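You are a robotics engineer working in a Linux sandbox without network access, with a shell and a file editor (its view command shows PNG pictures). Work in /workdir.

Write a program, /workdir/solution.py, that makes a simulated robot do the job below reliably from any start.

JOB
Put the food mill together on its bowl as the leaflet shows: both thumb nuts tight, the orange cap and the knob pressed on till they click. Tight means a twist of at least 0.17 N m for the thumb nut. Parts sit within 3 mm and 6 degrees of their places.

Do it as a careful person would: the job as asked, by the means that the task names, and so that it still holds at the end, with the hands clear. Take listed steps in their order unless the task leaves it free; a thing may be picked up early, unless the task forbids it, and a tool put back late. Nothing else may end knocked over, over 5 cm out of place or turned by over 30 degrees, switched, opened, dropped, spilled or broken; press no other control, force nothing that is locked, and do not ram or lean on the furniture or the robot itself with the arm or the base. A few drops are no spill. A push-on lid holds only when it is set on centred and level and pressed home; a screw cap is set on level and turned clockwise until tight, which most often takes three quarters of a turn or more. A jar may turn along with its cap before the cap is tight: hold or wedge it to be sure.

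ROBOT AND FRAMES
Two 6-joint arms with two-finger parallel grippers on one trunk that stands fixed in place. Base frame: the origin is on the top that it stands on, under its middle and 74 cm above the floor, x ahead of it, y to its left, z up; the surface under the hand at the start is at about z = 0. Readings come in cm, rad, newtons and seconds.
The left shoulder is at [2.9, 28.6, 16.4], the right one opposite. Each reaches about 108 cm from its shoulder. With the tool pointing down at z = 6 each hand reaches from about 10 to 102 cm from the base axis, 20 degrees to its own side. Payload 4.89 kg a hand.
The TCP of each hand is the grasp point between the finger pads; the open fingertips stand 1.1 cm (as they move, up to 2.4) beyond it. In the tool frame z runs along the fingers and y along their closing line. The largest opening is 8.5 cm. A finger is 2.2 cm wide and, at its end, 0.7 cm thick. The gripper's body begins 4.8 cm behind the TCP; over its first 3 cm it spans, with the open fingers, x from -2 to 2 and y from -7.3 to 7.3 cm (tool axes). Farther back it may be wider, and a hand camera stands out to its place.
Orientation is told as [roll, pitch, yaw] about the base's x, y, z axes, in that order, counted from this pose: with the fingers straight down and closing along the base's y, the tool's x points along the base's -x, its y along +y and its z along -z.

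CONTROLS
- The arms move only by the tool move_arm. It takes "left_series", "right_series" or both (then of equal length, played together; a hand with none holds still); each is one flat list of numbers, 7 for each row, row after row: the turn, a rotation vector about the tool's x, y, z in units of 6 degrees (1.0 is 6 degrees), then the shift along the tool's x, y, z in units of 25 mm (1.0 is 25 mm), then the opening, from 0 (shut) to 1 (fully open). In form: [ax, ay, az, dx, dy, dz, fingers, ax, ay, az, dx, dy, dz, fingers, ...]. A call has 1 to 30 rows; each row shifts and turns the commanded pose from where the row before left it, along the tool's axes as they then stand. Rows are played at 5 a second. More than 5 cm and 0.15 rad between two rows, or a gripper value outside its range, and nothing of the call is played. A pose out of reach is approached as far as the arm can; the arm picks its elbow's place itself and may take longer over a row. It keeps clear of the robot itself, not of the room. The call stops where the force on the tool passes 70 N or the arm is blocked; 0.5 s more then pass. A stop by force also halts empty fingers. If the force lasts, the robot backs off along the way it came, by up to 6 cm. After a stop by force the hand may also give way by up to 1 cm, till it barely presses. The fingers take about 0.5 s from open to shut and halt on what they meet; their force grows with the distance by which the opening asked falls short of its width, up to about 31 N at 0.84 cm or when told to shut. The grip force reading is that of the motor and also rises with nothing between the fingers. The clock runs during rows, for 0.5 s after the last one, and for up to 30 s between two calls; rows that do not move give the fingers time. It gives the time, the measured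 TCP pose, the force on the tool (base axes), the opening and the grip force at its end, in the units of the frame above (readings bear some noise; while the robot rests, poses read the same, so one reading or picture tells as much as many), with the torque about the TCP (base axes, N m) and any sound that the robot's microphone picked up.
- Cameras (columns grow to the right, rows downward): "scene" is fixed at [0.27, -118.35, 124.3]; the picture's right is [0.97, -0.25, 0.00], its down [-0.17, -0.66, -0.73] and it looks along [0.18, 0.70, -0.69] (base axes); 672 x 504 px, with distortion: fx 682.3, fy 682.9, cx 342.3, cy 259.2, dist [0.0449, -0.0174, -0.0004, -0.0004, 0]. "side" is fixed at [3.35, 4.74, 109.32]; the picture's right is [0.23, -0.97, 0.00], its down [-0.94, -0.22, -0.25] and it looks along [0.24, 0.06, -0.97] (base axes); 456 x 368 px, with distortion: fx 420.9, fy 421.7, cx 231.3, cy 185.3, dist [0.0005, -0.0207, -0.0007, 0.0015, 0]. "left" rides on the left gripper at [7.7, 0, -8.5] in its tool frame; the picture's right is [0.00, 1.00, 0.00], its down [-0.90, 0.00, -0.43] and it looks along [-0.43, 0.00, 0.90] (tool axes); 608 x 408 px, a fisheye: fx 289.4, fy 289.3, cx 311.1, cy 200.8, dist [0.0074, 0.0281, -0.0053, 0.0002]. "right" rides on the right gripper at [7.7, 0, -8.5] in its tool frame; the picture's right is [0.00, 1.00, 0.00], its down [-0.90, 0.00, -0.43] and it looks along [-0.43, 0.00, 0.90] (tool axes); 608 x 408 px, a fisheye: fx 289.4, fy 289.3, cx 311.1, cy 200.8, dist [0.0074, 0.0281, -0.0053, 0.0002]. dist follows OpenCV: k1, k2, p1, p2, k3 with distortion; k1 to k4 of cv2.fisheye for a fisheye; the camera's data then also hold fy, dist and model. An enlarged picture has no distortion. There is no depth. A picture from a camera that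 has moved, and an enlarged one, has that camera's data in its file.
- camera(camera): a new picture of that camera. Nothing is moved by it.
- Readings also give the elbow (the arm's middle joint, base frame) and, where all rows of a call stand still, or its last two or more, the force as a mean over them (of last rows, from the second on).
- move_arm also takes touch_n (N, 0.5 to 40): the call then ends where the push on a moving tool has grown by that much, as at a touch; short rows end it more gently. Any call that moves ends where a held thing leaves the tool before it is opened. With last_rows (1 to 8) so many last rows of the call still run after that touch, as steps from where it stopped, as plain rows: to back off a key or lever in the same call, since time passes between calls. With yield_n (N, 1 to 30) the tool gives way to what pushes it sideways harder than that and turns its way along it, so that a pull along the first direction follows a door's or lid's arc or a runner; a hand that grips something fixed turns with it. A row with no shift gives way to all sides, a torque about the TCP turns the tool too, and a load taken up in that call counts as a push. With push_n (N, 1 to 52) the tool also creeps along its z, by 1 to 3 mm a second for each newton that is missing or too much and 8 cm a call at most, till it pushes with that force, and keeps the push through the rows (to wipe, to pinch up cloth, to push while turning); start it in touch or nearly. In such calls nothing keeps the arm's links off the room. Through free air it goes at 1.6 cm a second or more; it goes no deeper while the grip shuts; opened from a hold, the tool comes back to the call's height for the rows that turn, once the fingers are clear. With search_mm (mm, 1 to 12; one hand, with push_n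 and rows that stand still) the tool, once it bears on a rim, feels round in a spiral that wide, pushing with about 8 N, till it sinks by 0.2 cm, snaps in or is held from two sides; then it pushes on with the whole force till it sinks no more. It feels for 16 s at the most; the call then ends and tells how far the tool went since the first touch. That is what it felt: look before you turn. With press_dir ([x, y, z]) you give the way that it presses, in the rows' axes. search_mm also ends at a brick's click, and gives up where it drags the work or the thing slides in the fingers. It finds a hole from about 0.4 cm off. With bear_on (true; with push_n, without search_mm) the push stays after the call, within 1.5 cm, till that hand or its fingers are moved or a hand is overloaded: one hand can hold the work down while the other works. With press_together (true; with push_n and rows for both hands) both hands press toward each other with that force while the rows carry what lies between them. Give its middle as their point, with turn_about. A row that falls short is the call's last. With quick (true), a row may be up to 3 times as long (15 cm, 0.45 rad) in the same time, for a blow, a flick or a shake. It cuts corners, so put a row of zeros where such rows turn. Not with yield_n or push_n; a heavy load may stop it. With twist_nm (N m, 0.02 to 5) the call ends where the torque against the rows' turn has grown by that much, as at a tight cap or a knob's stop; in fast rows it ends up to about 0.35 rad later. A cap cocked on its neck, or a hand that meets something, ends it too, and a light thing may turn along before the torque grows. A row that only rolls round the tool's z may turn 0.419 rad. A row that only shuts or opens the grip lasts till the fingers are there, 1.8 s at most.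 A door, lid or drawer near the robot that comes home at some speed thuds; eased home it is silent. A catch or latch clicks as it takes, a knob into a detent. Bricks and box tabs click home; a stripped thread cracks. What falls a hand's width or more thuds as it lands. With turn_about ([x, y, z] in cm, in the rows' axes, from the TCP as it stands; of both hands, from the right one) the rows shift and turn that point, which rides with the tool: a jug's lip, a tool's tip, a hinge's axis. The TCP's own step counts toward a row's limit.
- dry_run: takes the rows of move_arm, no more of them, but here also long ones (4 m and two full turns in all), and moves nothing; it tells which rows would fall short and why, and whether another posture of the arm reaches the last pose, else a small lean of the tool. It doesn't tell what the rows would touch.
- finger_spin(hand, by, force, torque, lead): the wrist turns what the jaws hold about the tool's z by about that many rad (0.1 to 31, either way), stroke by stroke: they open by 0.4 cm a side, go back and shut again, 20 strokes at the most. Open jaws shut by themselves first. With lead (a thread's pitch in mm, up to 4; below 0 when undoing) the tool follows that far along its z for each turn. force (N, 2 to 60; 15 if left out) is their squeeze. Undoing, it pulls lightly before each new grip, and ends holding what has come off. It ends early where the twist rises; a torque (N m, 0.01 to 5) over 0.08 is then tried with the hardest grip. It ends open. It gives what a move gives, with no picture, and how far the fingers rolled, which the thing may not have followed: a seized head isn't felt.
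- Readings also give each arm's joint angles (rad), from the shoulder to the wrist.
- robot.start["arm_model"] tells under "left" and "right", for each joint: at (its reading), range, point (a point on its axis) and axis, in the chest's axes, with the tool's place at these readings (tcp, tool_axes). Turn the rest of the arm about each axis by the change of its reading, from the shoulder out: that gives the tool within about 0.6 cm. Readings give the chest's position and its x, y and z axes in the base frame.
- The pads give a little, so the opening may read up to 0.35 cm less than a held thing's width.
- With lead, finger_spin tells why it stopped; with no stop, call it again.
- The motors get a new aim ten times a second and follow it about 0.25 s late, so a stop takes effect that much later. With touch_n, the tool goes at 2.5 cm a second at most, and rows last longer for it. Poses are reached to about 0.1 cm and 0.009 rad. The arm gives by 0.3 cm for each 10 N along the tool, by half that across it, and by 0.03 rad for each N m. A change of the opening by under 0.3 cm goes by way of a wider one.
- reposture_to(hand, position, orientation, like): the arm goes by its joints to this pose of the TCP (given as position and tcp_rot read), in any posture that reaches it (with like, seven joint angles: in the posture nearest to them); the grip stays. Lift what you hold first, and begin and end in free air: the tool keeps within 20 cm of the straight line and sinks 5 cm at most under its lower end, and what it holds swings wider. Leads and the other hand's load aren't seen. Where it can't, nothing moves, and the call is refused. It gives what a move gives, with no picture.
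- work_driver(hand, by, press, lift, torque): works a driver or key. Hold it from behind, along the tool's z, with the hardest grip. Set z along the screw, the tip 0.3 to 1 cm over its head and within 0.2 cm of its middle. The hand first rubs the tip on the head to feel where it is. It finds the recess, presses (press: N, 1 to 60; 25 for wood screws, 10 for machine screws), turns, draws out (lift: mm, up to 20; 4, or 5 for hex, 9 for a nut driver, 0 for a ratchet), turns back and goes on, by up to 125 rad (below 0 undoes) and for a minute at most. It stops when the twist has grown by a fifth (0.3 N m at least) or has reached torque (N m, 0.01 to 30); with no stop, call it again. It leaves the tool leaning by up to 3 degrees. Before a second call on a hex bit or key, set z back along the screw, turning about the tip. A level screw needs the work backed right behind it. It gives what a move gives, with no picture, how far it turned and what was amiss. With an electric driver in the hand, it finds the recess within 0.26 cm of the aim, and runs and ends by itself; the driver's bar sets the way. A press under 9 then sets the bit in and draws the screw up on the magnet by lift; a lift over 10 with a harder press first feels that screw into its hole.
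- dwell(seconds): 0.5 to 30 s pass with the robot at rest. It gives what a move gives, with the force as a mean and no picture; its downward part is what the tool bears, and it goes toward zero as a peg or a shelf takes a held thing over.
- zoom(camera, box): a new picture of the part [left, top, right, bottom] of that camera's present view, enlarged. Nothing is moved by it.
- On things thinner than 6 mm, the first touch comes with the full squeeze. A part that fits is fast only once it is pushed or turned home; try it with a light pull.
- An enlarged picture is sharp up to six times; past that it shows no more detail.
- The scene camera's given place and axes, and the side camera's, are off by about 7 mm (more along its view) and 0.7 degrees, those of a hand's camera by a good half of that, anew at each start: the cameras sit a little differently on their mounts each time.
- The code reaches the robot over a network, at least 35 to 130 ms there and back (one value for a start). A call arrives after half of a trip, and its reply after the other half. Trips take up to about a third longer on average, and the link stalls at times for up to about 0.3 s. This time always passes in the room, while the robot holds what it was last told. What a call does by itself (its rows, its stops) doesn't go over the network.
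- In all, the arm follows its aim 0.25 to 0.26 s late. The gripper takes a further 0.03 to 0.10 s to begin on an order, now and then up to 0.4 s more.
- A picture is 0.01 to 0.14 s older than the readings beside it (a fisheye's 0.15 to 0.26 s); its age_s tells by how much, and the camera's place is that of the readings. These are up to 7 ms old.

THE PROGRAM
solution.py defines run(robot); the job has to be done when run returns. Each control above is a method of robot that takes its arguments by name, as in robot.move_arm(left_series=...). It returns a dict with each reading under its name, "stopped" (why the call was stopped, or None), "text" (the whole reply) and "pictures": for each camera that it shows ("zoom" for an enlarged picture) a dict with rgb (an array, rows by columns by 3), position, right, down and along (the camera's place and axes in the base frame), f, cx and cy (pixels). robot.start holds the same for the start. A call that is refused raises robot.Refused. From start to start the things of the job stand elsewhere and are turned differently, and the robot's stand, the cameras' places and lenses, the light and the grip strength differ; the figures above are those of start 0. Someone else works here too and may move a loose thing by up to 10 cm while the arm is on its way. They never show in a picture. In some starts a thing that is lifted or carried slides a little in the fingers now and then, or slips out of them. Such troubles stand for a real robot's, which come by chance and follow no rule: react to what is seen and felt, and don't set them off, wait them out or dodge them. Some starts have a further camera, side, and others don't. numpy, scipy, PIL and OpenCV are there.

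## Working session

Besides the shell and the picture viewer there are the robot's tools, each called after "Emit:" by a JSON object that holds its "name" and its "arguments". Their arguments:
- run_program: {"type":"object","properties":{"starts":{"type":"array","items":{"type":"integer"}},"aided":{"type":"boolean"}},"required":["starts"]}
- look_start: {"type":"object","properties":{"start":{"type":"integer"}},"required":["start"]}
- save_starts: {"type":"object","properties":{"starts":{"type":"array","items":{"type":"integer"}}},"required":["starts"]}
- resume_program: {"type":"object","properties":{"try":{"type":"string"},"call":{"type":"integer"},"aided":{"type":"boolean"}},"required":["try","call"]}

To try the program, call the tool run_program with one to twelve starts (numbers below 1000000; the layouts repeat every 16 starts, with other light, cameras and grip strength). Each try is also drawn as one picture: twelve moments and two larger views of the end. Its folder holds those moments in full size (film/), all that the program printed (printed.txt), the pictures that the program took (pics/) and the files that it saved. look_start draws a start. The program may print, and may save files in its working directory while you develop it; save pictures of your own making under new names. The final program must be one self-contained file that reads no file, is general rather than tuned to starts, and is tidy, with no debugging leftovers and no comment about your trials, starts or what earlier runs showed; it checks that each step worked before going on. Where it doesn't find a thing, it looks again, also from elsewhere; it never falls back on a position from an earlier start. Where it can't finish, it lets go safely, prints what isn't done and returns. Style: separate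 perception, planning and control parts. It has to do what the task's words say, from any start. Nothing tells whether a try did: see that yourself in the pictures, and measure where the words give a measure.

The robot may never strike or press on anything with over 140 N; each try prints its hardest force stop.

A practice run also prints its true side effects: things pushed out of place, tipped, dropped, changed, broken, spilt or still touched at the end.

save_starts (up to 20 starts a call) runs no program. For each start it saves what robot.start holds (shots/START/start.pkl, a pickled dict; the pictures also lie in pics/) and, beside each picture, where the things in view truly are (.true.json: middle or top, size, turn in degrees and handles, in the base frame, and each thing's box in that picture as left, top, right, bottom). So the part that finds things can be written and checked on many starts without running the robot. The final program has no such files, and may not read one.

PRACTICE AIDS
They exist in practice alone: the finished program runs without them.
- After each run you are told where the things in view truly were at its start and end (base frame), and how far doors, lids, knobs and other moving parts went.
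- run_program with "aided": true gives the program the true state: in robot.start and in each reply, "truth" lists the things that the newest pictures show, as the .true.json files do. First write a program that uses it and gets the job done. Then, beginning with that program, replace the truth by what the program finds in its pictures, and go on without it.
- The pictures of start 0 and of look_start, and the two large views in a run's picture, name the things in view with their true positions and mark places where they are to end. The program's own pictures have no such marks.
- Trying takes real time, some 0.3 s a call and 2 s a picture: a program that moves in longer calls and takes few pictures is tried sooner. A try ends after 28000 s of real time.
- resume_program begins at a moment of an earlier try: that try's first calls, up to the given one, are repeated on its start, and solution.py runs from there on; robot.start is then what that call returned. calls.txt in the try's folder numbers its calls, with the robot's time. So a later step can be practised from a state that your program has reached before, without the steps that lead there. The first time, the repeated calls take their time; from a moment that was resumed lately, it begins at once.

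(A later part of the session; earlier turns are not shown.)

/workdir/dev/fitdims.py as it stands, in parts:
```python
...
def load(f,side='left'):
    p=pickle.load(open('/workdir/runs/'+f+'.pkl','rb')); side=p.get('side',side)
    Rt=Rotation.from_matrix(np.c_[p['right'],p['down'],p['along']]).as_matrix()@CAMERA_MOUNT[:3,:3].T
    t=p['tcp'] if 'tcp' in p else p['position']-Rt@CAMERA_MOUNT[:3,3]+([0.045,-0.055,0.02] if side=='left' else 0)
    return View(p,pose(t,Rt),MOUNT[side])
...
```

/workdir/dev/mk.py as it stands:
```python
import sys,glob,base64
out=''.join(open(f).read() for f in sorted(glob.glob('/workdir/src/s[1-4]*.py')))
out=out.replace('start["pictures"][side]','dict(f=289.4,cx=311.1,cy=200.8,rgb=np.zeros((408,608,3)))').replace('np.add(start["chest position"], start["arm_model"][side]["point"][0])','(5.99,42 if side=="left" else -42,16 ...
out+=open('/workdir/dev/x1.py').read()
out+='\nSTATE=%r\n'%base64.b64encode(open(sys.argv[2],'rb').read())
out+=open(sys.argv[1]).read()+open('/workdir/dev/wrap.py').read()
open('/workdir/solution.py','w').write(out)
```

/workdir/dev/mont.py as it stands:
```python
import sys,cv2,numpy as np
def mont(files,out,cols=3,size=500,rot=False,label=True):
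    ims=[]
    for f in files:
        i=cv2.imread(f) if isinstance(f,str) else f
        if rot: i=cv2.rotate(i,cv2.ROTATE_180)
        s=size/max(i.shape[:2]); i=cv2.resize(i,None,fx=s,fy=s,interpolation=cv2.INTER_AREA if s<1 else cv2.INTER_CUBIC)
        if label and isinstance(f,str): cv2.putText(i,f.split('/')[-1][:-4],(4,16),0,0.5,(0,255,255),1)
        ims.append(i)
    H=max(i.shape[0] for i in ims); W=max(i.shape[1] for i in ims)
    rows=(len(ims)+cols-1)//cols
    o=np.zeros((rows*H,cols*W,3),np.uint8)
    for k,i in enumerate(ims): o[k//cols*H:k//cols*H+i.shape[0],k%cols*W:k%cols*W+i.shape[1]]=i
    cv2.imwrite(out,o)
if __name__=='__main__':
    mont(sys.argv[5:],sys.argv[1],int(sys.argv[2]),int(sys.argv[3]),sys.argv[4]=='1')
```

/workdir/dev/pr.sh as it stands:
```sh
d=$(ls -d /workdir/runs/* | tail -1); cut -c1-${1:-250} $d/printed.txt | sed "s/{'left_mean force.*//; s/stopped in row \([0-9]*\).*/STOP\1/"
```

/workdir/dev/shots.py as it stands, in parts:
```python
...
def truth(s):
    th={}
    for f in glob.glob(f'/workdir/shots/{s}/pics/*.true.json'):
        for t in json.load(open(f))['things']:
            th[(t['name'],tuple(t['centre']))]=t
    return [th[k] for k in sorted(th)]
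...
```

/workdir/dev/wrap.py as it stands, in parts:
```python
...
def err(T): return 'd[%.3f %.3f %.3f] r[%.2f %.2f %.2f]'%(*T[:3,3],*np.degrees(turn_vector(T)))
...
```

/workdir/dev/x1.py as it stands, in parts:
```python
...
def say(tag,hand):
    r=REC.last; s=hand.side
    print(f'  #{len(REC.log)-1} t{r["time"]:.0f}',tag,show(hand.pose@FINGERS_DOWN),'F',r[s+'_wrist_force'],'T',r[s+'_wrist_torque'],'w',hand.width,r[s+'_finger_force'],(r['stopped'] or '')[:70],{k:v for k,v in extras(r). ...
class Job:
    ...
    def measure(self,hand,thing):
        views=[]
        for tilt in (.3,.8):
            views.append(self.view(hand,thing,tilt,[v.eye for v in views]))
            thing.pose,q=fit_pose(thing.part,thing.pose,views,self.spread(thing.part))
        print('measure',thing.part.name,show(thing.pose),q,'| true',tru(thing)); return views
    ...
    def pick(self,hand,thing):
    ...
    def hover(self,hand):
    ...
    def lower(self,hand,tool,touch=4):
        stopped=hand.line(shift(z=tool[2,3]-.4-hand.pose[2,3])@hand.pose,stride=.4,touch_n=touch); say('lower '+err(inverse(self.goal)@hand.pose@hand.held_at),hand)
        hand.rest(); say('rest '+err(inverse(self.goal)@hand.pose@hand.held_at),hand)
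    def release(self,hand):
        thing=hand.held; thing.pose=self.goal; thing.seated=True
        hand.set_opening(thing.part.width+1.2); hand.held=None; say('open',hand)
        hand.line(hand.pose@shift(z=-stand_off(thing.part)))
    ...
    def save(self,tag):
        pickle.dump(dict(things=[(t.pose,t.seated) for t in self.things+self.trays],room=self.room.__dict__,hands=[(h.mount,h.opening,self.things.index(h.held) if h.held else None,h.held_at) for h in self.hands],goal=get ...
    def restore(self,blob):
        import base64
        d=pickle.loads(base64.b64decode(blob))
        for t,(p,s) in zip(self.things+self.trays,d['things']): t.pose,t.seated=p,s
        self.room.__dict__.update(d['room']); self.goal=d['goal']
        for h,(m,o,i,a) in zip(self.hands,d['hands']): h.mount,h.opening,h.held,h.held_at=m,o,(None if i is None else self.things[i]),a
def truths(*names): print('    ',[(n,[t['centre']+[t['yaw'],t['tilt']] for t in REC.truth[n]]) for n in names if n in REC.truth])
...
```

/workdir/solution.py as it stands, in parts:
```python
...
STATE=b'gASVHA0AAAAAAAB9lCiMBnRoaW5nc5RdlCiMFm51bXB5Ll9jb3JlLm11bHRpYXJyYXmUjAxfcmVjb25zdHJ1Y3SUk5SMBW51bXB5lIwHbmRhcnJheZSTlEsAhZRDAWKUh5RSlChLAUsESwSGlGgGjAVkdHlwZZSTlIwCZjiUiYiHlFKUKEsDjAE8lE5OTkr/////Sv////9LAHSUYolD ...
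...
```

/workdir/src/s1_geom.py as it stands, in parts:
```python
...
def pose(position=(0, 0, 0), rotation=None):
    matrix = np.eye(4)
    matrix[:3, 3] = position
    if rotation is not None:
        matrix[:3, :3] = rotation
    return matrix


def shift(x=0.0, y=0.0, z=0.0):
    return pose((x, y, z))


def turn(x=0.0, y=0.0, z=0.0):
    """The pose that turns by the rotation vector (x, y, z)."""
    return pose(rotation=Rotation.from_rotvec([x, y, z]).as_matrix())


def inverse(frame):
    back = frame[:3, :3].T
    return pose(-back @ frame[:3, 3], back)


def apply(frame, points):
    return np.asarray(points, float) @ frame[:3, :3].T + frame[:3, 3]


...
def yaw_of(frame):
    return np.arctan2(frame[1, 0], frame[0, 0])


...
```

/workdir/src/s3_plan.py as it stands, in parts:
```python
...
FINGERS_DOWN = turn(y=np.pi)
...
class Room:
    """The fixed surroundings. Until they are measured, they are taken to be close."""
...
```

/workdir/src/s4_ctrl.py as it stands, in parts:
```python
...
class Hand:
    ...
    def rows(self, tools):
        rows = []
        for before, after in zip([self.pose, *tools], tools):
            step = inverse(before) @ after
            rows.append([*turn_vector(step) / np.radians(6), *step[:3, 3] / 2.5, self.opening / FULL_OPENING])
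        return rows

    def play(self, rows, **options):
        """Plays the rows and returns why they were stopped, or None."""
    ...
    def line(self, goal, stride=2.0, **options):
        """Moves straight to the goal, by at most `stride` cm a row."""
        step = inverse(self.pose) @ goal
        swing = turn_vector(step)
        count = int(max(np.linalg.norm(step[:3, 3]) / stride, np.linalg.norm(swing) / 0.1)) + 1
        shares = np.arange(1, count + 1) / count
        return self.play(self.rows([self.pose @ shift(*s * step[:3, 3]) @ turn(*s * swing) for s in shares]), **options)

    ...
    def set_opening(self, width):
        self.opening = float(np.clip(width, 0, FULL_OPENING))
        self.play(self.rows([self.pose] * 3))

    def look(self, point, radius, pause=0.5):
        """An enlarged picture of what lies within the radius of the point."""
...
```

```bash
cd /workdir; cut -c1-230 runs/019_start0/printed.txt | head -32; python3 dev/mont.py v/a.png 4 360 1 $(ls runs/019_start0/pics/*zoom.png | tail -22 | sed -n '1,2p;7,12p;17,22p')
```

```text
  #1 t659 open [27.47 8.73 15.42] lean(-15.8 0.4) yaw -2.6 F [0.0, -0.1, 0.6] T [0.01, 0.01, 0.02] w 3.38 0.1  
measure crank [27.93 8.81 12.83] lean(-1.2 0.3) yaw 173.5 [0.419 0.339] | true [27.85 8.82 12.76] lean(-2.0 0.1) yaw 178.0
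measure orange cap [30.67 -34.17 -0.04] lean(-1.3 -1.4) yaw 89.0 [0.879 0.556] | true [30.60 -34.20 0.00] lean(0.0 0.0) yaw 89.0
  grip cost 1.7534875868638062 1.7980687016391557
  pre [30.67 -34.18 0.00] lean(-1.2 -1.2) yaw 89.0 [0.851 0.398 0.784]
  #19 t688 down d[0.123 0.034 -0.091] r[-0.02 -0.19 0.02] [30.49 -34.20 2.77] lean(-1.4 -1.2) yaw -1.0 F [0.2, -0.1, 0.5] T [-0.04, -0.01, 0.02] w 3.43 0.1  
  #20 t689 shut [30.50 -34.20 2.77] lean(-0.9 -1.4) yaw -1.0 F [0.4, -0.4, -0.4] T [-0.02, 0.05, 0.01] w 1.81 30.7  
  #21 t690 lift [30.63 -34.23 5.91] lean(-0.9 -1.4) yaw -1.0 F [0.4, 0.0, -0.6] T [0.05, -0.02, 0.02] w 1.81 31.2  
  in hand lifted d[-0.148 0.018 0.151] r[1.09 2.74 -0.00] [0.932] [30.88 -34.16 2.96] lean(1.6 -0.3) yaw 89.1 | true [30.80 -34.20 3.10] lean(0.0 0.0) yaw 89.0
  in hand hover d[-0.020 -0.006 0.050] r[-0.18 -0.93 -0.00] [0.978] [27.78 8.84 16.21] lean(-0.7 -0.8) yaw 143.6 | true [27.70 8.70 16.40] lean(0.0 0.0) yaw 144.0
  host crank d[0.052 -0.039 0.004] r[0.28 0.37 5.11] [27.88 8.86 12.83] lean(-1.5 0.6) yaw 178.6 [0.631] | true [27.87 8.86 12.80] lean(-3.0 0.1) yaw 179.0
  #31 t703 hover d[-0.030 -0.061 0.765] r[-0.05 0.17 -0.03] [27.74 8.59 18.86] lean(0.1 -1.8) yaw 53.5 F [-0.6, -0.4, -0.1] T [0.02, 0.0, 0.02] w 1.81 31.1  
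  #32 t705 lower d[-0.012 0.082 -0.075] r[0.17 -0.05 0.04] [27.64 8.51 17.15] lean(0.1 -1.8) yaw 53.5 F [0.2, 0.4, 0.4] T [0.01, -0.02, -0.01] w 1.81 30.4 stopped in row 6 (right hand): the force on the tool changed by as muc 
  #33 t706 rest d[-0.012 0.082 -0.075] r[0.17 -0.05 0.04] [27.64 8.51 17.15] lean(0.1 -1.8) yaw 53.5 F [0.1, 1.1, 0.9] T [-0.01, 0.0, 0.02] w 1.81 30.8  
SAVED 33 on
  #34 t707 touch d[-0.012 0.082 -0.075] r[0.17 -0.05 0.04] [27.64 8.51 17.15] lean(0.1 -1.8) yaw 53.5 F [-0.3, 0.7, 0.4] T [0.01, -0.02, 0.02] w 1.81 30.5  
     [('shaft cap', [[27.7, 8.7, 15.2, 144.0, 1]]), ('crank knob', [[26.9, -2.2, 1.7, 168.0, 0]]), ('mill crank', [[25.4, 8.8, 14.1, 179.0, 3]]), ('mill hopper', [[27.9, 12.2, 9.4, 178.0, 0]])]
  #36 t709 push 8 d[-0.006 0.056 -0.103] r[-0.17 -0.05 0.04] [27.64 8.52 17.12] lean(-0.1 -2.0) yaw 53.5 F [0.6, 1.0, 8.6] T [0.06, -0.01, -0.04] w 1.81 30.5  
  #37 t711 push 14 d[-0.017 -0.026 -0.212] r[-0.40 -0.05 0.04] [27.69 8.57 17.01] lean(-0.3 -2.2) yaw 53.5 F [1.0, 1.0, 12.9] T [0.1, -0.07, 0.04] w 1.81 31.1  {'heard': 'snap'}
  #38 t714 push 20 d[-0.031 -0.085 -0.222] r[-0.46 0.07 0.03] [27.73 8.61 17.00] lean(-0.4 -2.2) yaw 53.5 F [0.1, 1.2, 20.4] T [0.05, -0.03, -0.01] w 1.81 31.1  
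  #39 t716 push 28 d[-0.035 -0.105 -0.622] r[-0.46 -0.05 0.04] [27.75 8.62 16.60] lean(-0.3 -2.3) yaw 53.5 F [-0.7, -0.3, 27.3] T [0.03, 0.01, 0.01] w 1.81 30.8  
  #40 t718 push 36 d[-0.035 -0.105 -0.632] r[-0.46 -0.05 0.09] [27.75 8.62 16.59] lean(-0.3 -2.3) yaw 53.6 F [-1.7, -2.2, 36.7] T [-0.02, 0.13, 0.03] w 1.81 30.5  
  #41 t719 after d[-0.035 -0.105 -0.632] r[-0.46 -0.05 0.09] [27.75 8.62 16.59] lean(-0.3 -2.3) yaw 53.6 F [-0.7, -1.8, 35.4] T [-0.03, 0.12, 0.03] w 1.81 30.3  
     [('shaft cap', [[27.8, 8.8, 15.1, 144.0, 0]]), ('crank knob', [[26.9, -2.2, 1.7, 168.0, 0]]), ('mill crank', [[25.5, 8.8, 14.2, 179.0, 0]]), ('mill hopper', [[27.9, 12.2, 9.3, 178.0, 0]])]
  #43 t722 open [27.75 8.61 16.75] lean(-0.3 -2.3) yaw 53.6 F [-0.5, 0.4, 0.3] T [0.02, -0.03, 0.0] w 2.95 0.1  {'heard': 'pop'}
measure orange cap [27.87 8.84 14.33] lean(-0.7 -0.7) yaw 143.5 [0.891 0.649] | true [27.90 8.80 14.40] lean(0.0 0.0) yaw 144.0
measure knob [26.98 -2.22 0.01] lean(-1.0 0.6) yaw 168.0 [0.881 0.641] | true [26.90 -2.20 0.05] lean(0.0 0.0) yaw 168.0
  grip cost 7.661681211267938 7.762773189706938
  pre [26.97 -2.16 0.01] lean(-0.9 -0.6) yaw 168.0 [0.555 0.828 0.778]
  #61 t749 down d[0.094 -0.037 0.001] r[-0.01 -0.28 -0.24] [26.71 -2.48 2.88] lean(-10.9 -11.8) yaw 48.3 F [1.1, -0.9, 0.0] T [0.0, -0.02, 0.01] w 4.07 0.0  
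  #62 t750 shut [26.67 -2.41 2.87] lean(-10.9 -11.8) yaw 48.3 F [0.4, -0.8, -0.1] T [0.0, -0.02, 0.03] w 2.39 30.7  
  #63 t752 lift [26.68 -2.40 5.89] lean(-10.9 -11.8) yaw 48.3 F [0.9, -0.9, -0.3] T [0.0, 0.02, -0.02] w 2.39 30.6  
```

View /workdir/v/a.png

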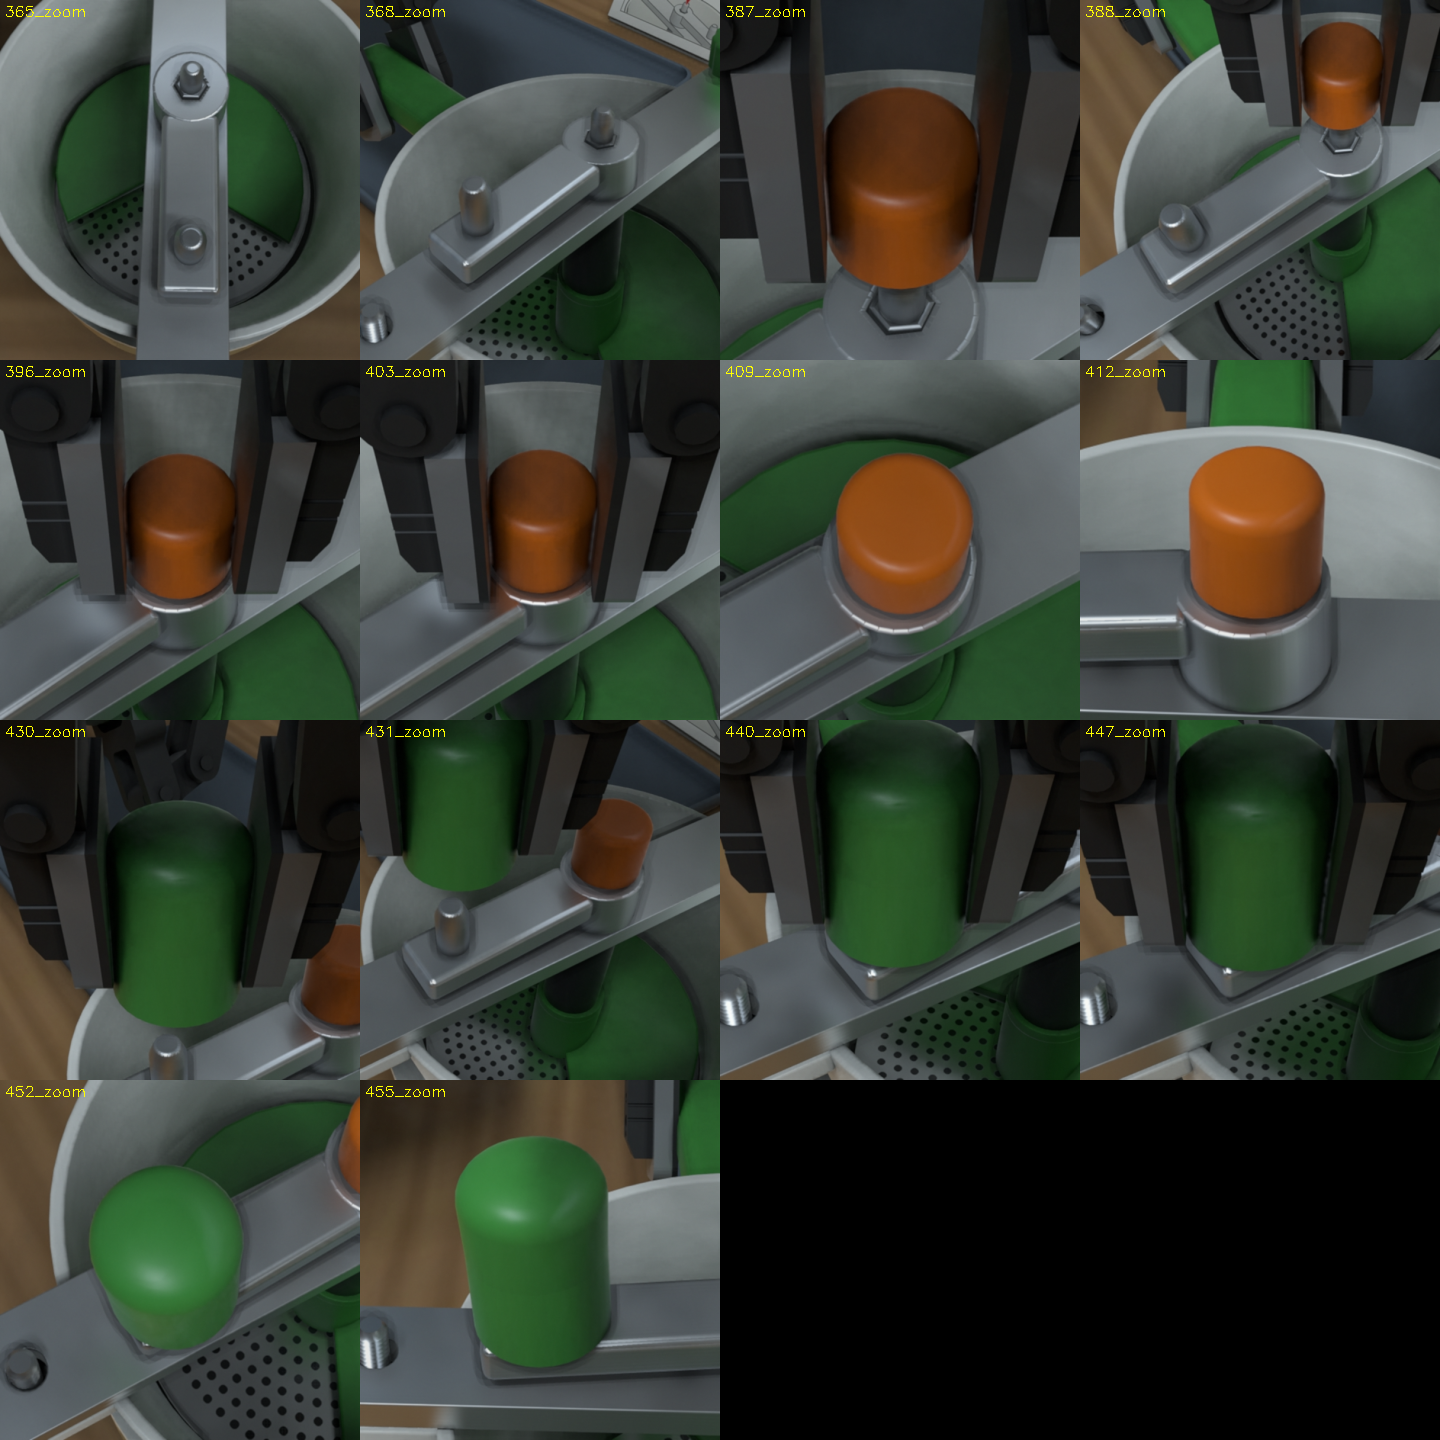

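```bash
cd /workdir; sed -n '338,341p' runs/019_start0/calls.txt; cat > dev/y9.py <<'E'
def run(robot):
    job=Job(robot); job.restore(STATE); L,R=job.hands; T=job.things; Room.SILL_DEPTH,Room.SILL_HEIGHTS=22,(35.5,38.5)
    def tr(): v=R.look(job.goal[:3,3],3.5); truths('shaft cap','crank knob','mill crank','mill paddle')
    for k in (9,10):
        if k==10: job.pick(R,T[k]); tool=job.hover(R); job.lower(R,tool,3); job.save('on')
        job.release(R); tr(); R.set_opening(0)
        top=apply(job.goal,[0,0,T[k].part.mesh.high[2]])
        tool=shift(*top)@turn(z=yaw_of(R.pose@FINGERS_DOWN))@FINGERS_DOWN@shift(z=-2.4)
        R.line(shift(z=1)@tool); R.line(shift(z=-.5)@tool,stride=.4,touch_n=3); say('touch '+err(inverse(tool)@R.pose),R)
        for f in (6,9,12,15,18,22,26,32):
            R.play(R.rows([R.pose]*6),push_n=f); say('push %d '%f+err(inverse(tool)@R.pose),R)
            if 'heard' in REC.last: break
        tr(); R.line(R.pose@shift(z=-3)); say('off',R); tr(); job.measure(R,T[k]); tr()
    L.set_opening(5); say('left open',L); L.line(L.pose@shift(z=-6)); tr()
E
python3 dev/mk.py dev/y9.py runs/019_start0/state_33_on.pkl
```

```text
338 704.7 s move_arm
339 705.8 s dwell
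340 706.9 s dwell
341 707.0 s zoom
```

Emit:
{"name": "resume_program", "arguments": {"try": "019_start0", "call": 339, "aided": true}}

```text
start 0: the program ran to its end; ended at 802 s after 79 calls; force stops 0; side effects: none; picture: runs/020_start0/film.png
truly, at the start (base frame, cm): puree bowl middle [27.5, 8.9, 3.5], turned 100.0 degrees; mill hopper middle [42.8, 44.4, 4.6], turned 131.0 degrees; sieve disc middle [35.6, 24.8, 1.7], turned -90.0 degrees; mill paddle middle [12.3, -10.9, 4.7], turned 161.0 degrees; spacer sleeve middle [25.8, -35.4, 1.8], turned -9.0 degrees; bridge bar middle [35.0, -18.0, 1.6], turned -90.0 degrees; mill crank middle [42.7, 1.8, 1.2], turned -59.0 degrees; thumb nut middle [50.6, -18.3, 0.8], turned 64.0 degrees; thumb nut middle [44.4, 12.8, 0.8], turned -160.0 degrees; shaft cap middle [30.6, -34.2, 0.8], turned 89.0 degrees; crank knob middle [26.9, -2.2, 1.7], turned 168.0 degrees; crank tray middle [38.0, -18.0, 1.2], turned -90.0 degrees; food mill leaflet middle [62.5, 7.4, 13.3], turned -91.0 degrees; hopper tray middle [39.6, 33.7, 0.6], turned -90.0 degrees
truly, at the end (base frame, cm): puree bowl middle [27.7, 8.9, 3.5], turned 91.0 degrees; mill hopper middle [27.9, 12.2, 9.4], turned 178.0 degrees; sieve disc middle [27.9, 8.9, 6.9], turned -120.0 degrees; mill paddle middle [29.1, 8.9, 10.6], turned 179.0 degrees; spacer sleeve middle [27.9, 8.9, 10.4], turned 60.0 degrees; bridge bar middle [27.9, 8.9, 12.5], turned 178.0 degrees; mill crank middle [25.5, 8.9, 14.1], turned 179.0 degrees; thumb nut middle [50.6, -18.3, 0.8], turned 64.0 degrees; thumb nut middle [35.5, 8.5, 13.6], turned 145.0 degrees; shaft cap middle [27.8, 8.9, 15.1], turned 144.0 degrees; crank knob middle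 [23.1, 9.0, 15.7], turned 175.0 degrees; hopper tray middle [39.6, 33.7, 0.6], turned -90.0 degrees; crank tray middle [38.0, -18.0, 1.2], turned -90.0 degrees; food mill leaflet middle [62.5, 7.4, 13.3], turned -91.0 degrees
 -11.6) yaw 58.8 F [0.5, -0.1, 0.0] T [0.0, 0.01, 0.0] w 2.4 30.8  
  #52 t774 lower d[0.074 0.045 -0.099] r[0.12 0.08 -0.04] [23.05 8.80 16.92] lean(-7.5 -11.6) yaw 58.8 F [-0.4, -0.1, 1.6] T [0.04, 0.02, -0.02] w 2.4 31.4 stopped in row 7 (right hand): the force on the tool changed by as muc 
  #53 t775 rest d[0.074 0.045 -0.099] r[0.12 0.08 -0.04] [23.05 8.80 16.92] lean(-7.5 -11.6) yaw 58.8 F [-0.3, 0.1, 2.1] T [-0.02, 0.01, -0.03] w 2.4 30.8  
SAVED 53 on
  #54 t776 open [23.05 8.80 16.92] lean(-7.5 -11.6) yaw 58.8 F [1.2, -0.7, -0.9] T [0.0, 0.07, -0.02] w 3.59 0.0  
     [('shaft cap', [[27.9, 8.9, 15.1, 145.0, 1]]), ('crank knob', [[23.2, 8.9, 15.8, 176.0, 3]]), ('mill crank', [[25.5, 8.9, 14.1, -180.0, 3]]), ('mill paddle', [[29.1, 8.9, 10.6, -180.0, 1]])]
  #60 t783 touch d[0.060 -0.066 0.064] r[0.00 -0.11 0.29] [23.31 8.97 19.66] lean(-0.1 -0.1) yaw 58.5 F [0.4, 1.0, 1.7] T [-0.05, 0.0, 0.04] w 0.01 24.8 stopped in row 4 (right hand): the force on the tool changed by as muc 
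  #61 t785 push 6 d[0.039 -0.041 0.124] r[-0.11 -0.11 0.17] [23.30 9.00 19.60] lean(0.0 -0.2) yaw 58.6 F [-3.0, 0.4, 5.7] T [-0.03, 0.08, -0.03] w 0.01 20.9  
  #62 t787 push 9 d[0.010 0.046 0.204] r[0.00 -0.23 0.17] [23.24 9.07 19.52] lean(-0.1 -0.2) yaw 58.6 F [-2.4, 0.3, 7.6] T [-0.04, 0.07, -0.03] w 0.01 21.0  {'heard': 'pop'}
     [('shaft cap', [[27.7, 8.9, 15.1, 144.0, 5]]), ('crank knob', [[23.1, 9.0, 15.5, 176.0, 0]]), ('mill crank', [[25.4, 8.9, 14.0, 179.0, 7]]), ('mill paddle', [[29.0, 8.9, 10.7, 179.0, 1]])]
  #65 t789 off [23.38 8.98 21.99] lean(-0.1 -0.3) yaw 58.6 F [0.0, -0.4, 0.3] T [0.03, -0.02, -0.01] w 0.01 24.2  
     [('shaft cap', [[27.8, 8.9, 15.1, 144.0, 4]]), ('crank knob', [[23.1, 9.0, 15.7, 175.0, 4]]), ('mill crank', [[25.5, 8.9, 14.1, 179.0, 4]]), ('mill paddle', [[29.1, 8.9, 10.6, 179.0, 1]])]
measure knob [23.23 9.03 14.13] lean(-3.8 -1.6) yaw 178.5 [0.788 0.647] | true [23.10 9.00 14.05] lean(0.0 0.0) yaw 175.0
     [('shaft cap', [[27.8, 8.9, 15.1, 144.0, 4]]), ('crank knob', [[23.1, 9.0, 15.7, 175.0, 4]]), ('mill crank', [[25.5, 8.9, 14.1, 179.0, 4]]), ('mill paddle', [[29.1, 8.9, 10.6, 179.0, 1]])]
  #76 t799 left open [28.27 20.43 11.20] lean(1.1 28.3) yaw -92.4 F [0.5, -0.4, -0.3] T [-0.03, 0.02, 0.0] w 4.98 0.0  
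     [('shaft cap', [[27.8, 8.9, 15.1, 144.0, 4]]), ('crank knob', [[23.1, 9.0, 15.7, 175.0, 4]]), ('mill crank', [[25.5, 8.9, 14.1, 179.0, 4]]), ('mill paddle', [[29.1, 8.9, 10.6, 179.0, 1]])]
calls 80 pics 19 sim 801.4 cpu 6
```

```bash
cd /workdir; sh dev/pr.sh 215 | sed 's/ T \[[^]]*\]//' | head -24
```

```text
  #1 t707 open [27.62 8.54 17.96] lean(0.2 -1.9) yaw 53.7 F [0.0, -0.1, 0.6] w 3.02 0.1  
     [('shaft cap', [[27.9, 8.9, 15.2, 143.0, 0]]), ('crank knob', [[26.9, -2.2, 1.7, 168.0, 0]]), ('mill crank', [[25.5, 9.0, 14.1, 178.0, 3]]), ('mill paddle', [[29.0, 8.9, 10.6, 178.0, 0]])]
  #7 t713 touch d[-0.061 -0.018 -0.028] r[0.00 0.00 0.06] [27.89 8.91 18.29] lean(-0.0 -0.0) yaw 53.7 F [-0.6, 0.0, 0.2] w 0.0 24.4 STOP4
  #8 t714 push 6 d[-0.073 -0.034 0.022] r[0.00 -0.11 0.06] [27.91 8.91 18.24] lean(-0.1 -0.1) yaw 53.7 F [-0.2, -0.4, 4.8] w 0.0 20.9  
  #9 t716 push 9 d[-0.101 -0.038 0.022] r[0.00 -0.17 0.06] [27.93 8.93 18.24] lean(-0.1 -0.1) yaw 53.7 F [-0.9, -0.3, 9.1] w 0.0 21.2  
  #10 t718 push 12 d[-0.077 -0.056 0.022] r[0.00 -0.29 0.06] [27.93 8.90 18.24] lean(-0.2 -0.2) yaw 53.7 F [-1.3, -0.4, 12.7] w 0.0 21.3  
  #11 t720 push 15 d[-0.103 -0.074 0.042] r[0.00 -0.29 0.06] [27.96 8.91 18.22] lean(-0.2 -0.2) yaw 53.7 F [-1.9, -0.4, 15.9] w 0.0 21.4  
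  #12 t722 push 18 d[-0.117 -0.076 0.042] r[0.00 -0.40 0.06] [27.97 8.92 18.22] lean(-0.2 -0.3) yaw 53.7 F [-1.0, -1.5, 18.3] w 0.0 20.7  
  #13 t724 push 22 d[-0.131 -0.028 0.052] r[0.11 -0.40 0.06] [27.94 8.96 18.21] lean(-0.3 -0.3) yaw 53.7 F [-1.1, -2.2, 23.4] w 0.0 20.5  
  #14 t725 push 26 d[-0.143 -0.044 0.032] r[0.00 -0.40 0.06] [27.96 8.96 18.23] lean(-0.2 -0.3) yaw 53.7 F [-1.6, -3.5, 25.8] w 0.0 21.1  
  #15 t727 push 32 d[-0.157 -0.047 0.042] r[0.00 -0.40 0.06] [27.97 8.97 18.22] lean(-0.2 -0.3) yaw 53.7 F [-2.3, -3.7, 33.0] w 0.0 20.7  
     [('shaft cap', [[28.0, 9.0, 15.1, 143.0, 1]]), ('crank knob', [[26.9, -2.2, 1.7, 168.0, 0]]), ('mill crank', [[25.6, 9.0, 14.2, 179.0, 2]]), ('mill paddle', [[29.1, 8.9, 10.6, 178.0, 0]])]
  #18 t730 off [27.86 9.04 19.83] lean(0.1 -0.1) yaw 53.7 F [-0.4, 0.4, -0.5] w 0.0 23.9  
     [('shaft cap', [[27.9, 8.9, 15.1, 143.0, 0]]), ('crank knob', [[26.9, -2.2, 1.7, 168.0, 0]]), ('mill crank', [[25.5, 9.0, 14.2, 179.0, 2]]), ('mill paddle', [[29.1, 8.9, 10.6, 178.0, 0]])]
measure orange cap [27.93 8.97 14.23] lean(-1.1 -1.0) yaw 143.5 [0.881 0.492] | true [27.90 8.90 14.30] lean(0.0 0.0) yaw 143.0
     [('shaft cap', [[27.9, 8.9, 15.1, 143.0, 0]]), ('crank knob', [[26.9, -2.2, 1.7, 168.0, 0]]), ('mill crank', [[25.5, 9.0, 14.2, 179.0, 2]]), ('mill paddle', [[29.1, 8.9, 10.6, 178.0, 0]])]
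measure knob [26.98 -2.21 0.00] lean(-1.1 0.5) yaw 168.0 [0.867 0.692] | true [26.90 -2.20 0.05] lean(0.0 0.0) yaw 168.0
  grip cost 7.662249960672514 7.763341939111514
  pre [26.97 -2.16 0.01] lean(-1.1 -0.5) yaw 168.0 [0.615 0.824 0.72 ]
  #39 t758 down d[-0.071 0.054 0.005] r[-0.18 0.10 -0.16] [26.74 -2.30 2.92] lean(-10.8 -11.5) yaw 48.3 F [1.0, -0.4, -0.1] w 4.12 0.0  
  #40 t759 shut [26.73 -2.30 2.92] lean(-10.8 -11.5) yaw 48.3 F [-0.2, -0.3, 0.7] w 2.4 31.2  
  #41 t761 lift [26.95 -2.38 5.94] lean(-10.8 -11.5) yaw 48.3 F [-0.8, 1.0, 0.3] w 2.4 30.7  
  in hand lifted d[-0.016 0.017 0.009] r[0.14 -0.16 -0.00] [0.986] [27.15 -2.16 3.01] lean(-1.3 -0.6) yaw 167.9 | true [27.10 -2.20 3.05] lean(0.0 0.0) yaw 168.0
  in hand hover d[-0.047 -0.026 0.080] r[-0.55 -0.69 0.00] [0.978] [23.36 9.02 17.05] lean(0.1 -1.1) yaw 178.6 | true [23.30 8.90 17.15] lean(0.0 0.0) yaw 178.0
```

```bash
cd /workdir; python3 - <<'E'
import pickle
for run in ('019','020'):
    log=pickle.load(open(f'runs/{run}_start0/log.pkl','rb'))
    for i,(n,k,r) in enumerate(log):
        if 'heard' in r or i==0: print(run,i,n,{a:b for a,b in k.items() if 'series' not in a},r.get('heard'),r['right_position'],r['right_wrist_force'])
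E
grep -n -i "snap\|pop" runs/020_start0/printed.txt | cut -c1-60; ls runs/020_start0; python3 dev/mont.py v/a.png 3 480 1 $(ls runs/020_start0/pics/*zoom.png | tail -7 | head -6)
```

```text
019 0 start {} None [27.47, 8.73, 15.43] [-1.4, 1.4, 1.5]
019 37 move_arm {'push_n': 14, 'press_dir': [0.02399769606635441, -0.01899338544582853, 0.9995315712336519]} snap [27.69, 8.57, 17.01] [1.0, 1.0, 12.9]
019 43 move_arm {} pop [27.75, 8.61, 16.75] [-0.5, 0.4, 0.3]
019 82 move_arm {'push_n': 36, 'press_dir': [0.24837274781277902, 0.011623695426660474, 0.9685947903269758]} snap [22.9, 8.6, 16.21] [-3.7, -4.3, 34.4]
020 0 start {} None [27.62, 8.54, 17.97] [-0.9, 0.6, 1.6]
020 7 move_arm {'touch_n': 3} snap [27.89, 8.91, 18.29] [-0.6, 0.0, 0.2]
020 62 move_arm {'push_n': 9} pop [23.24, 9.07, 19.52] [-2.4, 0.3, 7.6]
3:  #7 t713 touch d[-0.061 -0.018 -0.028] r[0.00 0.00 0.06] 
34:  #62 t787 push 9 d[0.010 0.046 0.204] r[0.00 -0.23 0.17]
calls.txt
film
film.png
log.pkl
pics
printed.txt
solution.py
state_53_on.pkl
```

View /workdir/v/a.png

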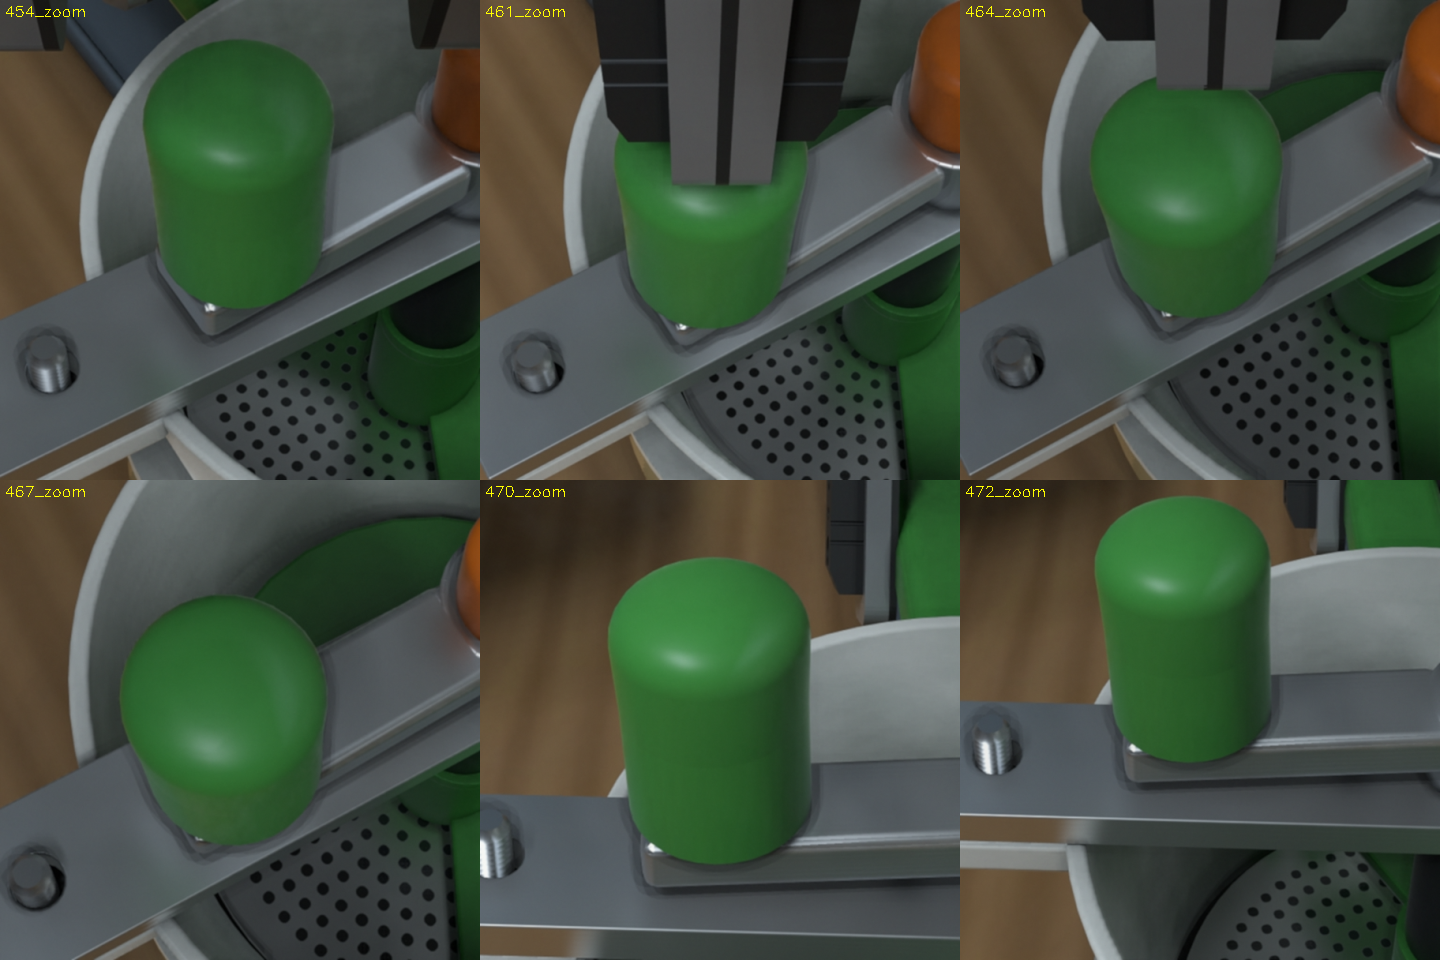

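```bash
cd /workdir; sed -n '392,402p' runs/020_start0/calls.txt; cat > dev/y9.py <<'E'
def run(robot):
    job=Job(robot); job.restore(STATE); L,R=job.hands; T=job.things; Room.SILL_DEPTH,Room.SILL_HEIGHTS=22,(35.5,38.5)
    def tr(): v=R.look(job.goal[:3,3],3.5,pause=0); truths('shaft cap','crank knob','mill crank')
    R.held=None; R.opening=0; tr()
    k=REC.truth['crank knob'][0]['centre']; top=np.array(k)+[-.08,0,1.65]
    tool=shift(*top)@turn(z=yaw_of(R.pose@FINGERS_DOWN))@FINGERS_DOWN@shift(z=-2.4)
    R.line(shift(z=.5)@tool); R.play(R.rows([R.pose]*8),push_n=3); say('touch '+err(inverse(tool)@R.pose),R); tr()
    for f in (4,5,6,7,8,9,10,12,14,17,20,25):
        rel=REC.truth['mill crank'][0]['tilt']-REC.truth['crank knob'][0]['tilt']
        R.play(R.rows([shift(x=-np.radians(rel)*3.3)@R.pose]*6),push_n=f); say('push %d '%f+err(inverse(tool)@R.pose),R); r=REC.last; tr()
        if 'snap' in r.get('heard',''): break
    R.line(R.pose@shift(z=-3)); say('off',R); tr()
E
python3 dev/mk.py dev/y9.py runs/020_start0/state_53_on.pkl
```

```text
392 775.1 s dwell
393 776.5 s move_arm
394 777.7 s move_arm
395 778.8 s dwell
396 778.9 s zoom
397 780.4 s move_arm
398 781.6 s move_arm
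399 783.1 s move_arm
400 784.9 s move_arm
401 786.7 s move_arm
402 787.8 s dwell
```

Emit:
{"name": "resume_program", "arguments": {"try": "020_start0", "call": 397, "aided": true}}

```text
start 0: the program ran to its end; ended at 787 s after 8 calls; force stops 0; side effects: mill hopper is still touched; picture: runs/021_start0/film.png
truly, at the start (base frame, cm): puree bowl middle [27.5, 8.9, 3.5], turned 100.0 degrees; mill hopper middle [42.8, 44.4, 4.6], turned 131.0 degrees; sieve disc middle [35.6, 24.8, 1.7], turned -90.0 degrees; mill paddle middle [12.3, -10.9, 4.7], turned 161.0 degrees; spacer sleeve middle [25.8, -35.4, 1.8], turned -9.0 degrees; bridge bar middle [35.0, -18.0, 1.6], turned -90.0 degrees; mill crank middle [42.7, 1.8, 1.2], turned -59.0 degrees; thumb nut middle [50.6, -18.3, 0.8], turned 64.0 degrees; thumb nut middle [44.4, 12.8, 0.8], turned -160.0 degrees; shaft cap middle [30.6, -34.2, 0.8], turned 89.0 degrees; crank knob middle [26.9, -2.2, 1.7], turned 168.0 degrees; crank tray middle [38.0, -18.0, 1.2], turned -90.0 degrees; food mill leaflet middle [62.5, 7.4, 13.3], turned -91.0 degrees; hopper tray middle [39.6, 33.7, 0.6], turned -90.0 degrees
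truly, at the end (base frame, cm): puree bowl middle [27.7, 8.9, 3.5], turned 91.0 degrees; mill hopper middle [27.9, 12.2, 9.4], turned 178.0 degrees; sieve disc middle [27.9, 8.9, 6.9], turned -120.0 degrees; mill paddle middle [29.0, 8.9, 10.6], turned -179.0 degrees; spacer sleeve middle [27.8, 8.9, 10.4], turned 62.0 degrees; bridge bar middle [27.9, 8.9, 12.5], turned 178.0 degrees; mill crank middle [25.4, 8.9, 14.1], turned -179.0 degrees; thumb nut middle [50.6, -18.3, 0.8], turned 64.0 degrees; thumb nut middle [35.5, 8.5, 13.6], turned 145.0 degrees; shaft cap middle [27.7, 8.9, 15.1], turned 146.0 degrees; crank knob middle [23.0, 8.9, 15.6], turned 177.0 degrees; hopper tray middle [39.6, 33.7, 0.6], turned -90.0 degrees; food mill leaflet middle [62.5, 7.4, 13.3], turned -91.0 degrees; crank tray middle [38.0, -18.0, 1.2], turned -90.0 degrees
     [('shaft cap', [[27.9, 8.9, 15.1, 145.0, 1]]), ('crank knob', [[23.2, 8.9, 15.8, 176.0, 3]]), ('mill crank', [[25.5, 8.9, 14.1, -180.0, 2]])]
  #3 t784 touch d[0.041 0.010 0.200] r[0.11 0.29 0.11] [23.09 8.87 19.65] lean(0.1 0.3) yaw 58.7 F [-0.3, -0.1, 2.7] T [0.0, 0.02, 0.01] w 0.0 20.4  
     [('shaft cap', [[27.7, 8.9, 15.1, 145.0, 2]]), ('crank knob', [[23.1, 8.9, 15.6, 176.0, 0]]), ('mill crank', [[25.3, 8.9, 14.1, -180.0, 5]])]
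  #5 t786 push 4 d[0.241 0.322 0.320] r[0.17 0.23 0.11] [22.72 8.86 19.53] lean(-0.0 0.3) yaw 58.7 F [-0.4, -0.2, 2.2] T [0.02, 0.01, -0.01] w 0.0 24.4  {'heard': 'snap'}
     [('shaft cap', [[27.7, 8.9, 15.1, 146.0, 2]]), ('crank knob', [[22.9, 8.9, 15.5, 177.0, 6]]), ('mill crank', [[25.3, 8.9, 14.0, -179.0, 6]])]
  #7 t787 off [22.71 8.83 22.37] lean(0.0 0.3) yaw 58.7 F [0.4, -0.4, 0.1] T [-0.01, 0.01, 0.03] w 0.0 24.6  
     [('shaft cap', [[27.7, 8.9, 15.1, 146.0, 1]]), ('crank knob', [[23.0, 8.9, 15.6, 177.0, 3]]), ('mill crank', [[25.4, 8.9, 14.1, -179.0, 3]])]
calls 9 pics 4 sim 787.2 cpu 0
```

```bash
cd /workdir; d=$(ls -d /workdir/runs/* | tail -1); sed 's/ T \[[^]]*\]//; s/ r\[[^]]*\]//; s/ lean.*F / F /' $d/printed.txt | cut -c1-190
```

```text
     [('shaft cap', [[27.9, 8.9, 15.1, 145.0, 1]]), ('crank knob', [[23.2, 8.9, 15.8, 176.0, 3]]), ('mill crank', [[25.5, 8.9, 14.1, -180.0, 2]])]
  #3 t784 touch d[0.041 0.010 0.200] [23.09 8.87 19.65] F [-0.3, -0.1, 2.7] w 0.0 20.4  
     [('shaft cap', [[27.7, 8.9, 15.1, 145.0, 2]]), ('crank knob', [[23.1, 8.9, 15.6, 176.0, 0]]), ('mill crank', [[25.3, 8.9, 14.1, -180.0, 5]])]
  #5 t786 push 4 d[0.241 0.322 0.320] [22.72 8.86 19.53] F [-0.4, -0.2, 2.2] w 0.0 24.4  {'heard': 'snap'}
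     [('shaft cap', [[27.7, 8.9, 15.1, 146.0, 2]]), ('crank knob', [[22.9, 8.9, 15.5, 177.0, 6]]), ('mill crank', [[25.3, 8.9, 14.0, -179.0, 6]])]
  #7 t787 off [22.71 8.83 22.37] F [0.4, -0.4, 0.1] w 0.0 24.6  
     [('shaft cap', [[27.7, 8.9, 15.1, 146.0, 1]]), ('crank knob', [[23.0, 8.9, 15.6, 177.0, 3]]), ('mill crank', [[25.4, 8.9, 14.1, -179.0, 3]])]
calls 9 pics 4 sim 787.2 cpu 0
```

```bash
cd /workdir; cat > dev/y9.py <<'E'
def run(robot):
    job=Job(robot); job.restore(STATE); L,R=job.hands; T=job.things; Room.SILL_DEPTH,Room.SILL_HEIGHTS=22,(35.5,38.5)
    def tr(tag):
        r=REC.last; v=R.look(job.goal[:3,3],3.5,pause=0); t=REC.truth
        print(tag,'xyz',R.pose[:3,3],'F',R.force,'tilt cap,knob,crank',[t[n][0]['tilt'] for n in('shaft cap','crank knob','mill crank')],r.get('heard','')); return r.get('heard','')
    R.held=None; R.opening=0; tr('')
    k=REC.truth['crank knob'][0]['centre']; top=np.array(k)+[-.08,0,1.65]
    tool=shift(*top)@turn(z=yaw_of(R.pose@FINGERS_DOWN))@FINGERS_DOWN@shift(z=-2.4)
    R.line(shift(z=.5)@tool); R.play(R.rows([R.pose]*8),push_n=1.5); tr('touch')
    snapped=False
    for f,dx in [(1.5,-.08)]*4+[(2,0),(2,-.06),(2.5,0),(3,0),(3,-.06),(3.5,0),(4,0),(4,-.06),(5,0),(5,.06),(5,.06),(6,0),(7,0),(8,0),(9,0),(11,0),(14,0),(18,0)]:
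        R.play(R.rows([shift(x=0 if snapped else dx)@R.pose]*6),push_n=f); h=tr('push %s %s'%(f,dx)); snapped|='snap' in h
        if 'pop' in h: break
    R.line(R.pose@shift(z=-3)); tr('off')
E
python3 dev/mk.py dev/y9.py runs/020_start0/state_53_on.pkl
```

```text
(no output)
```

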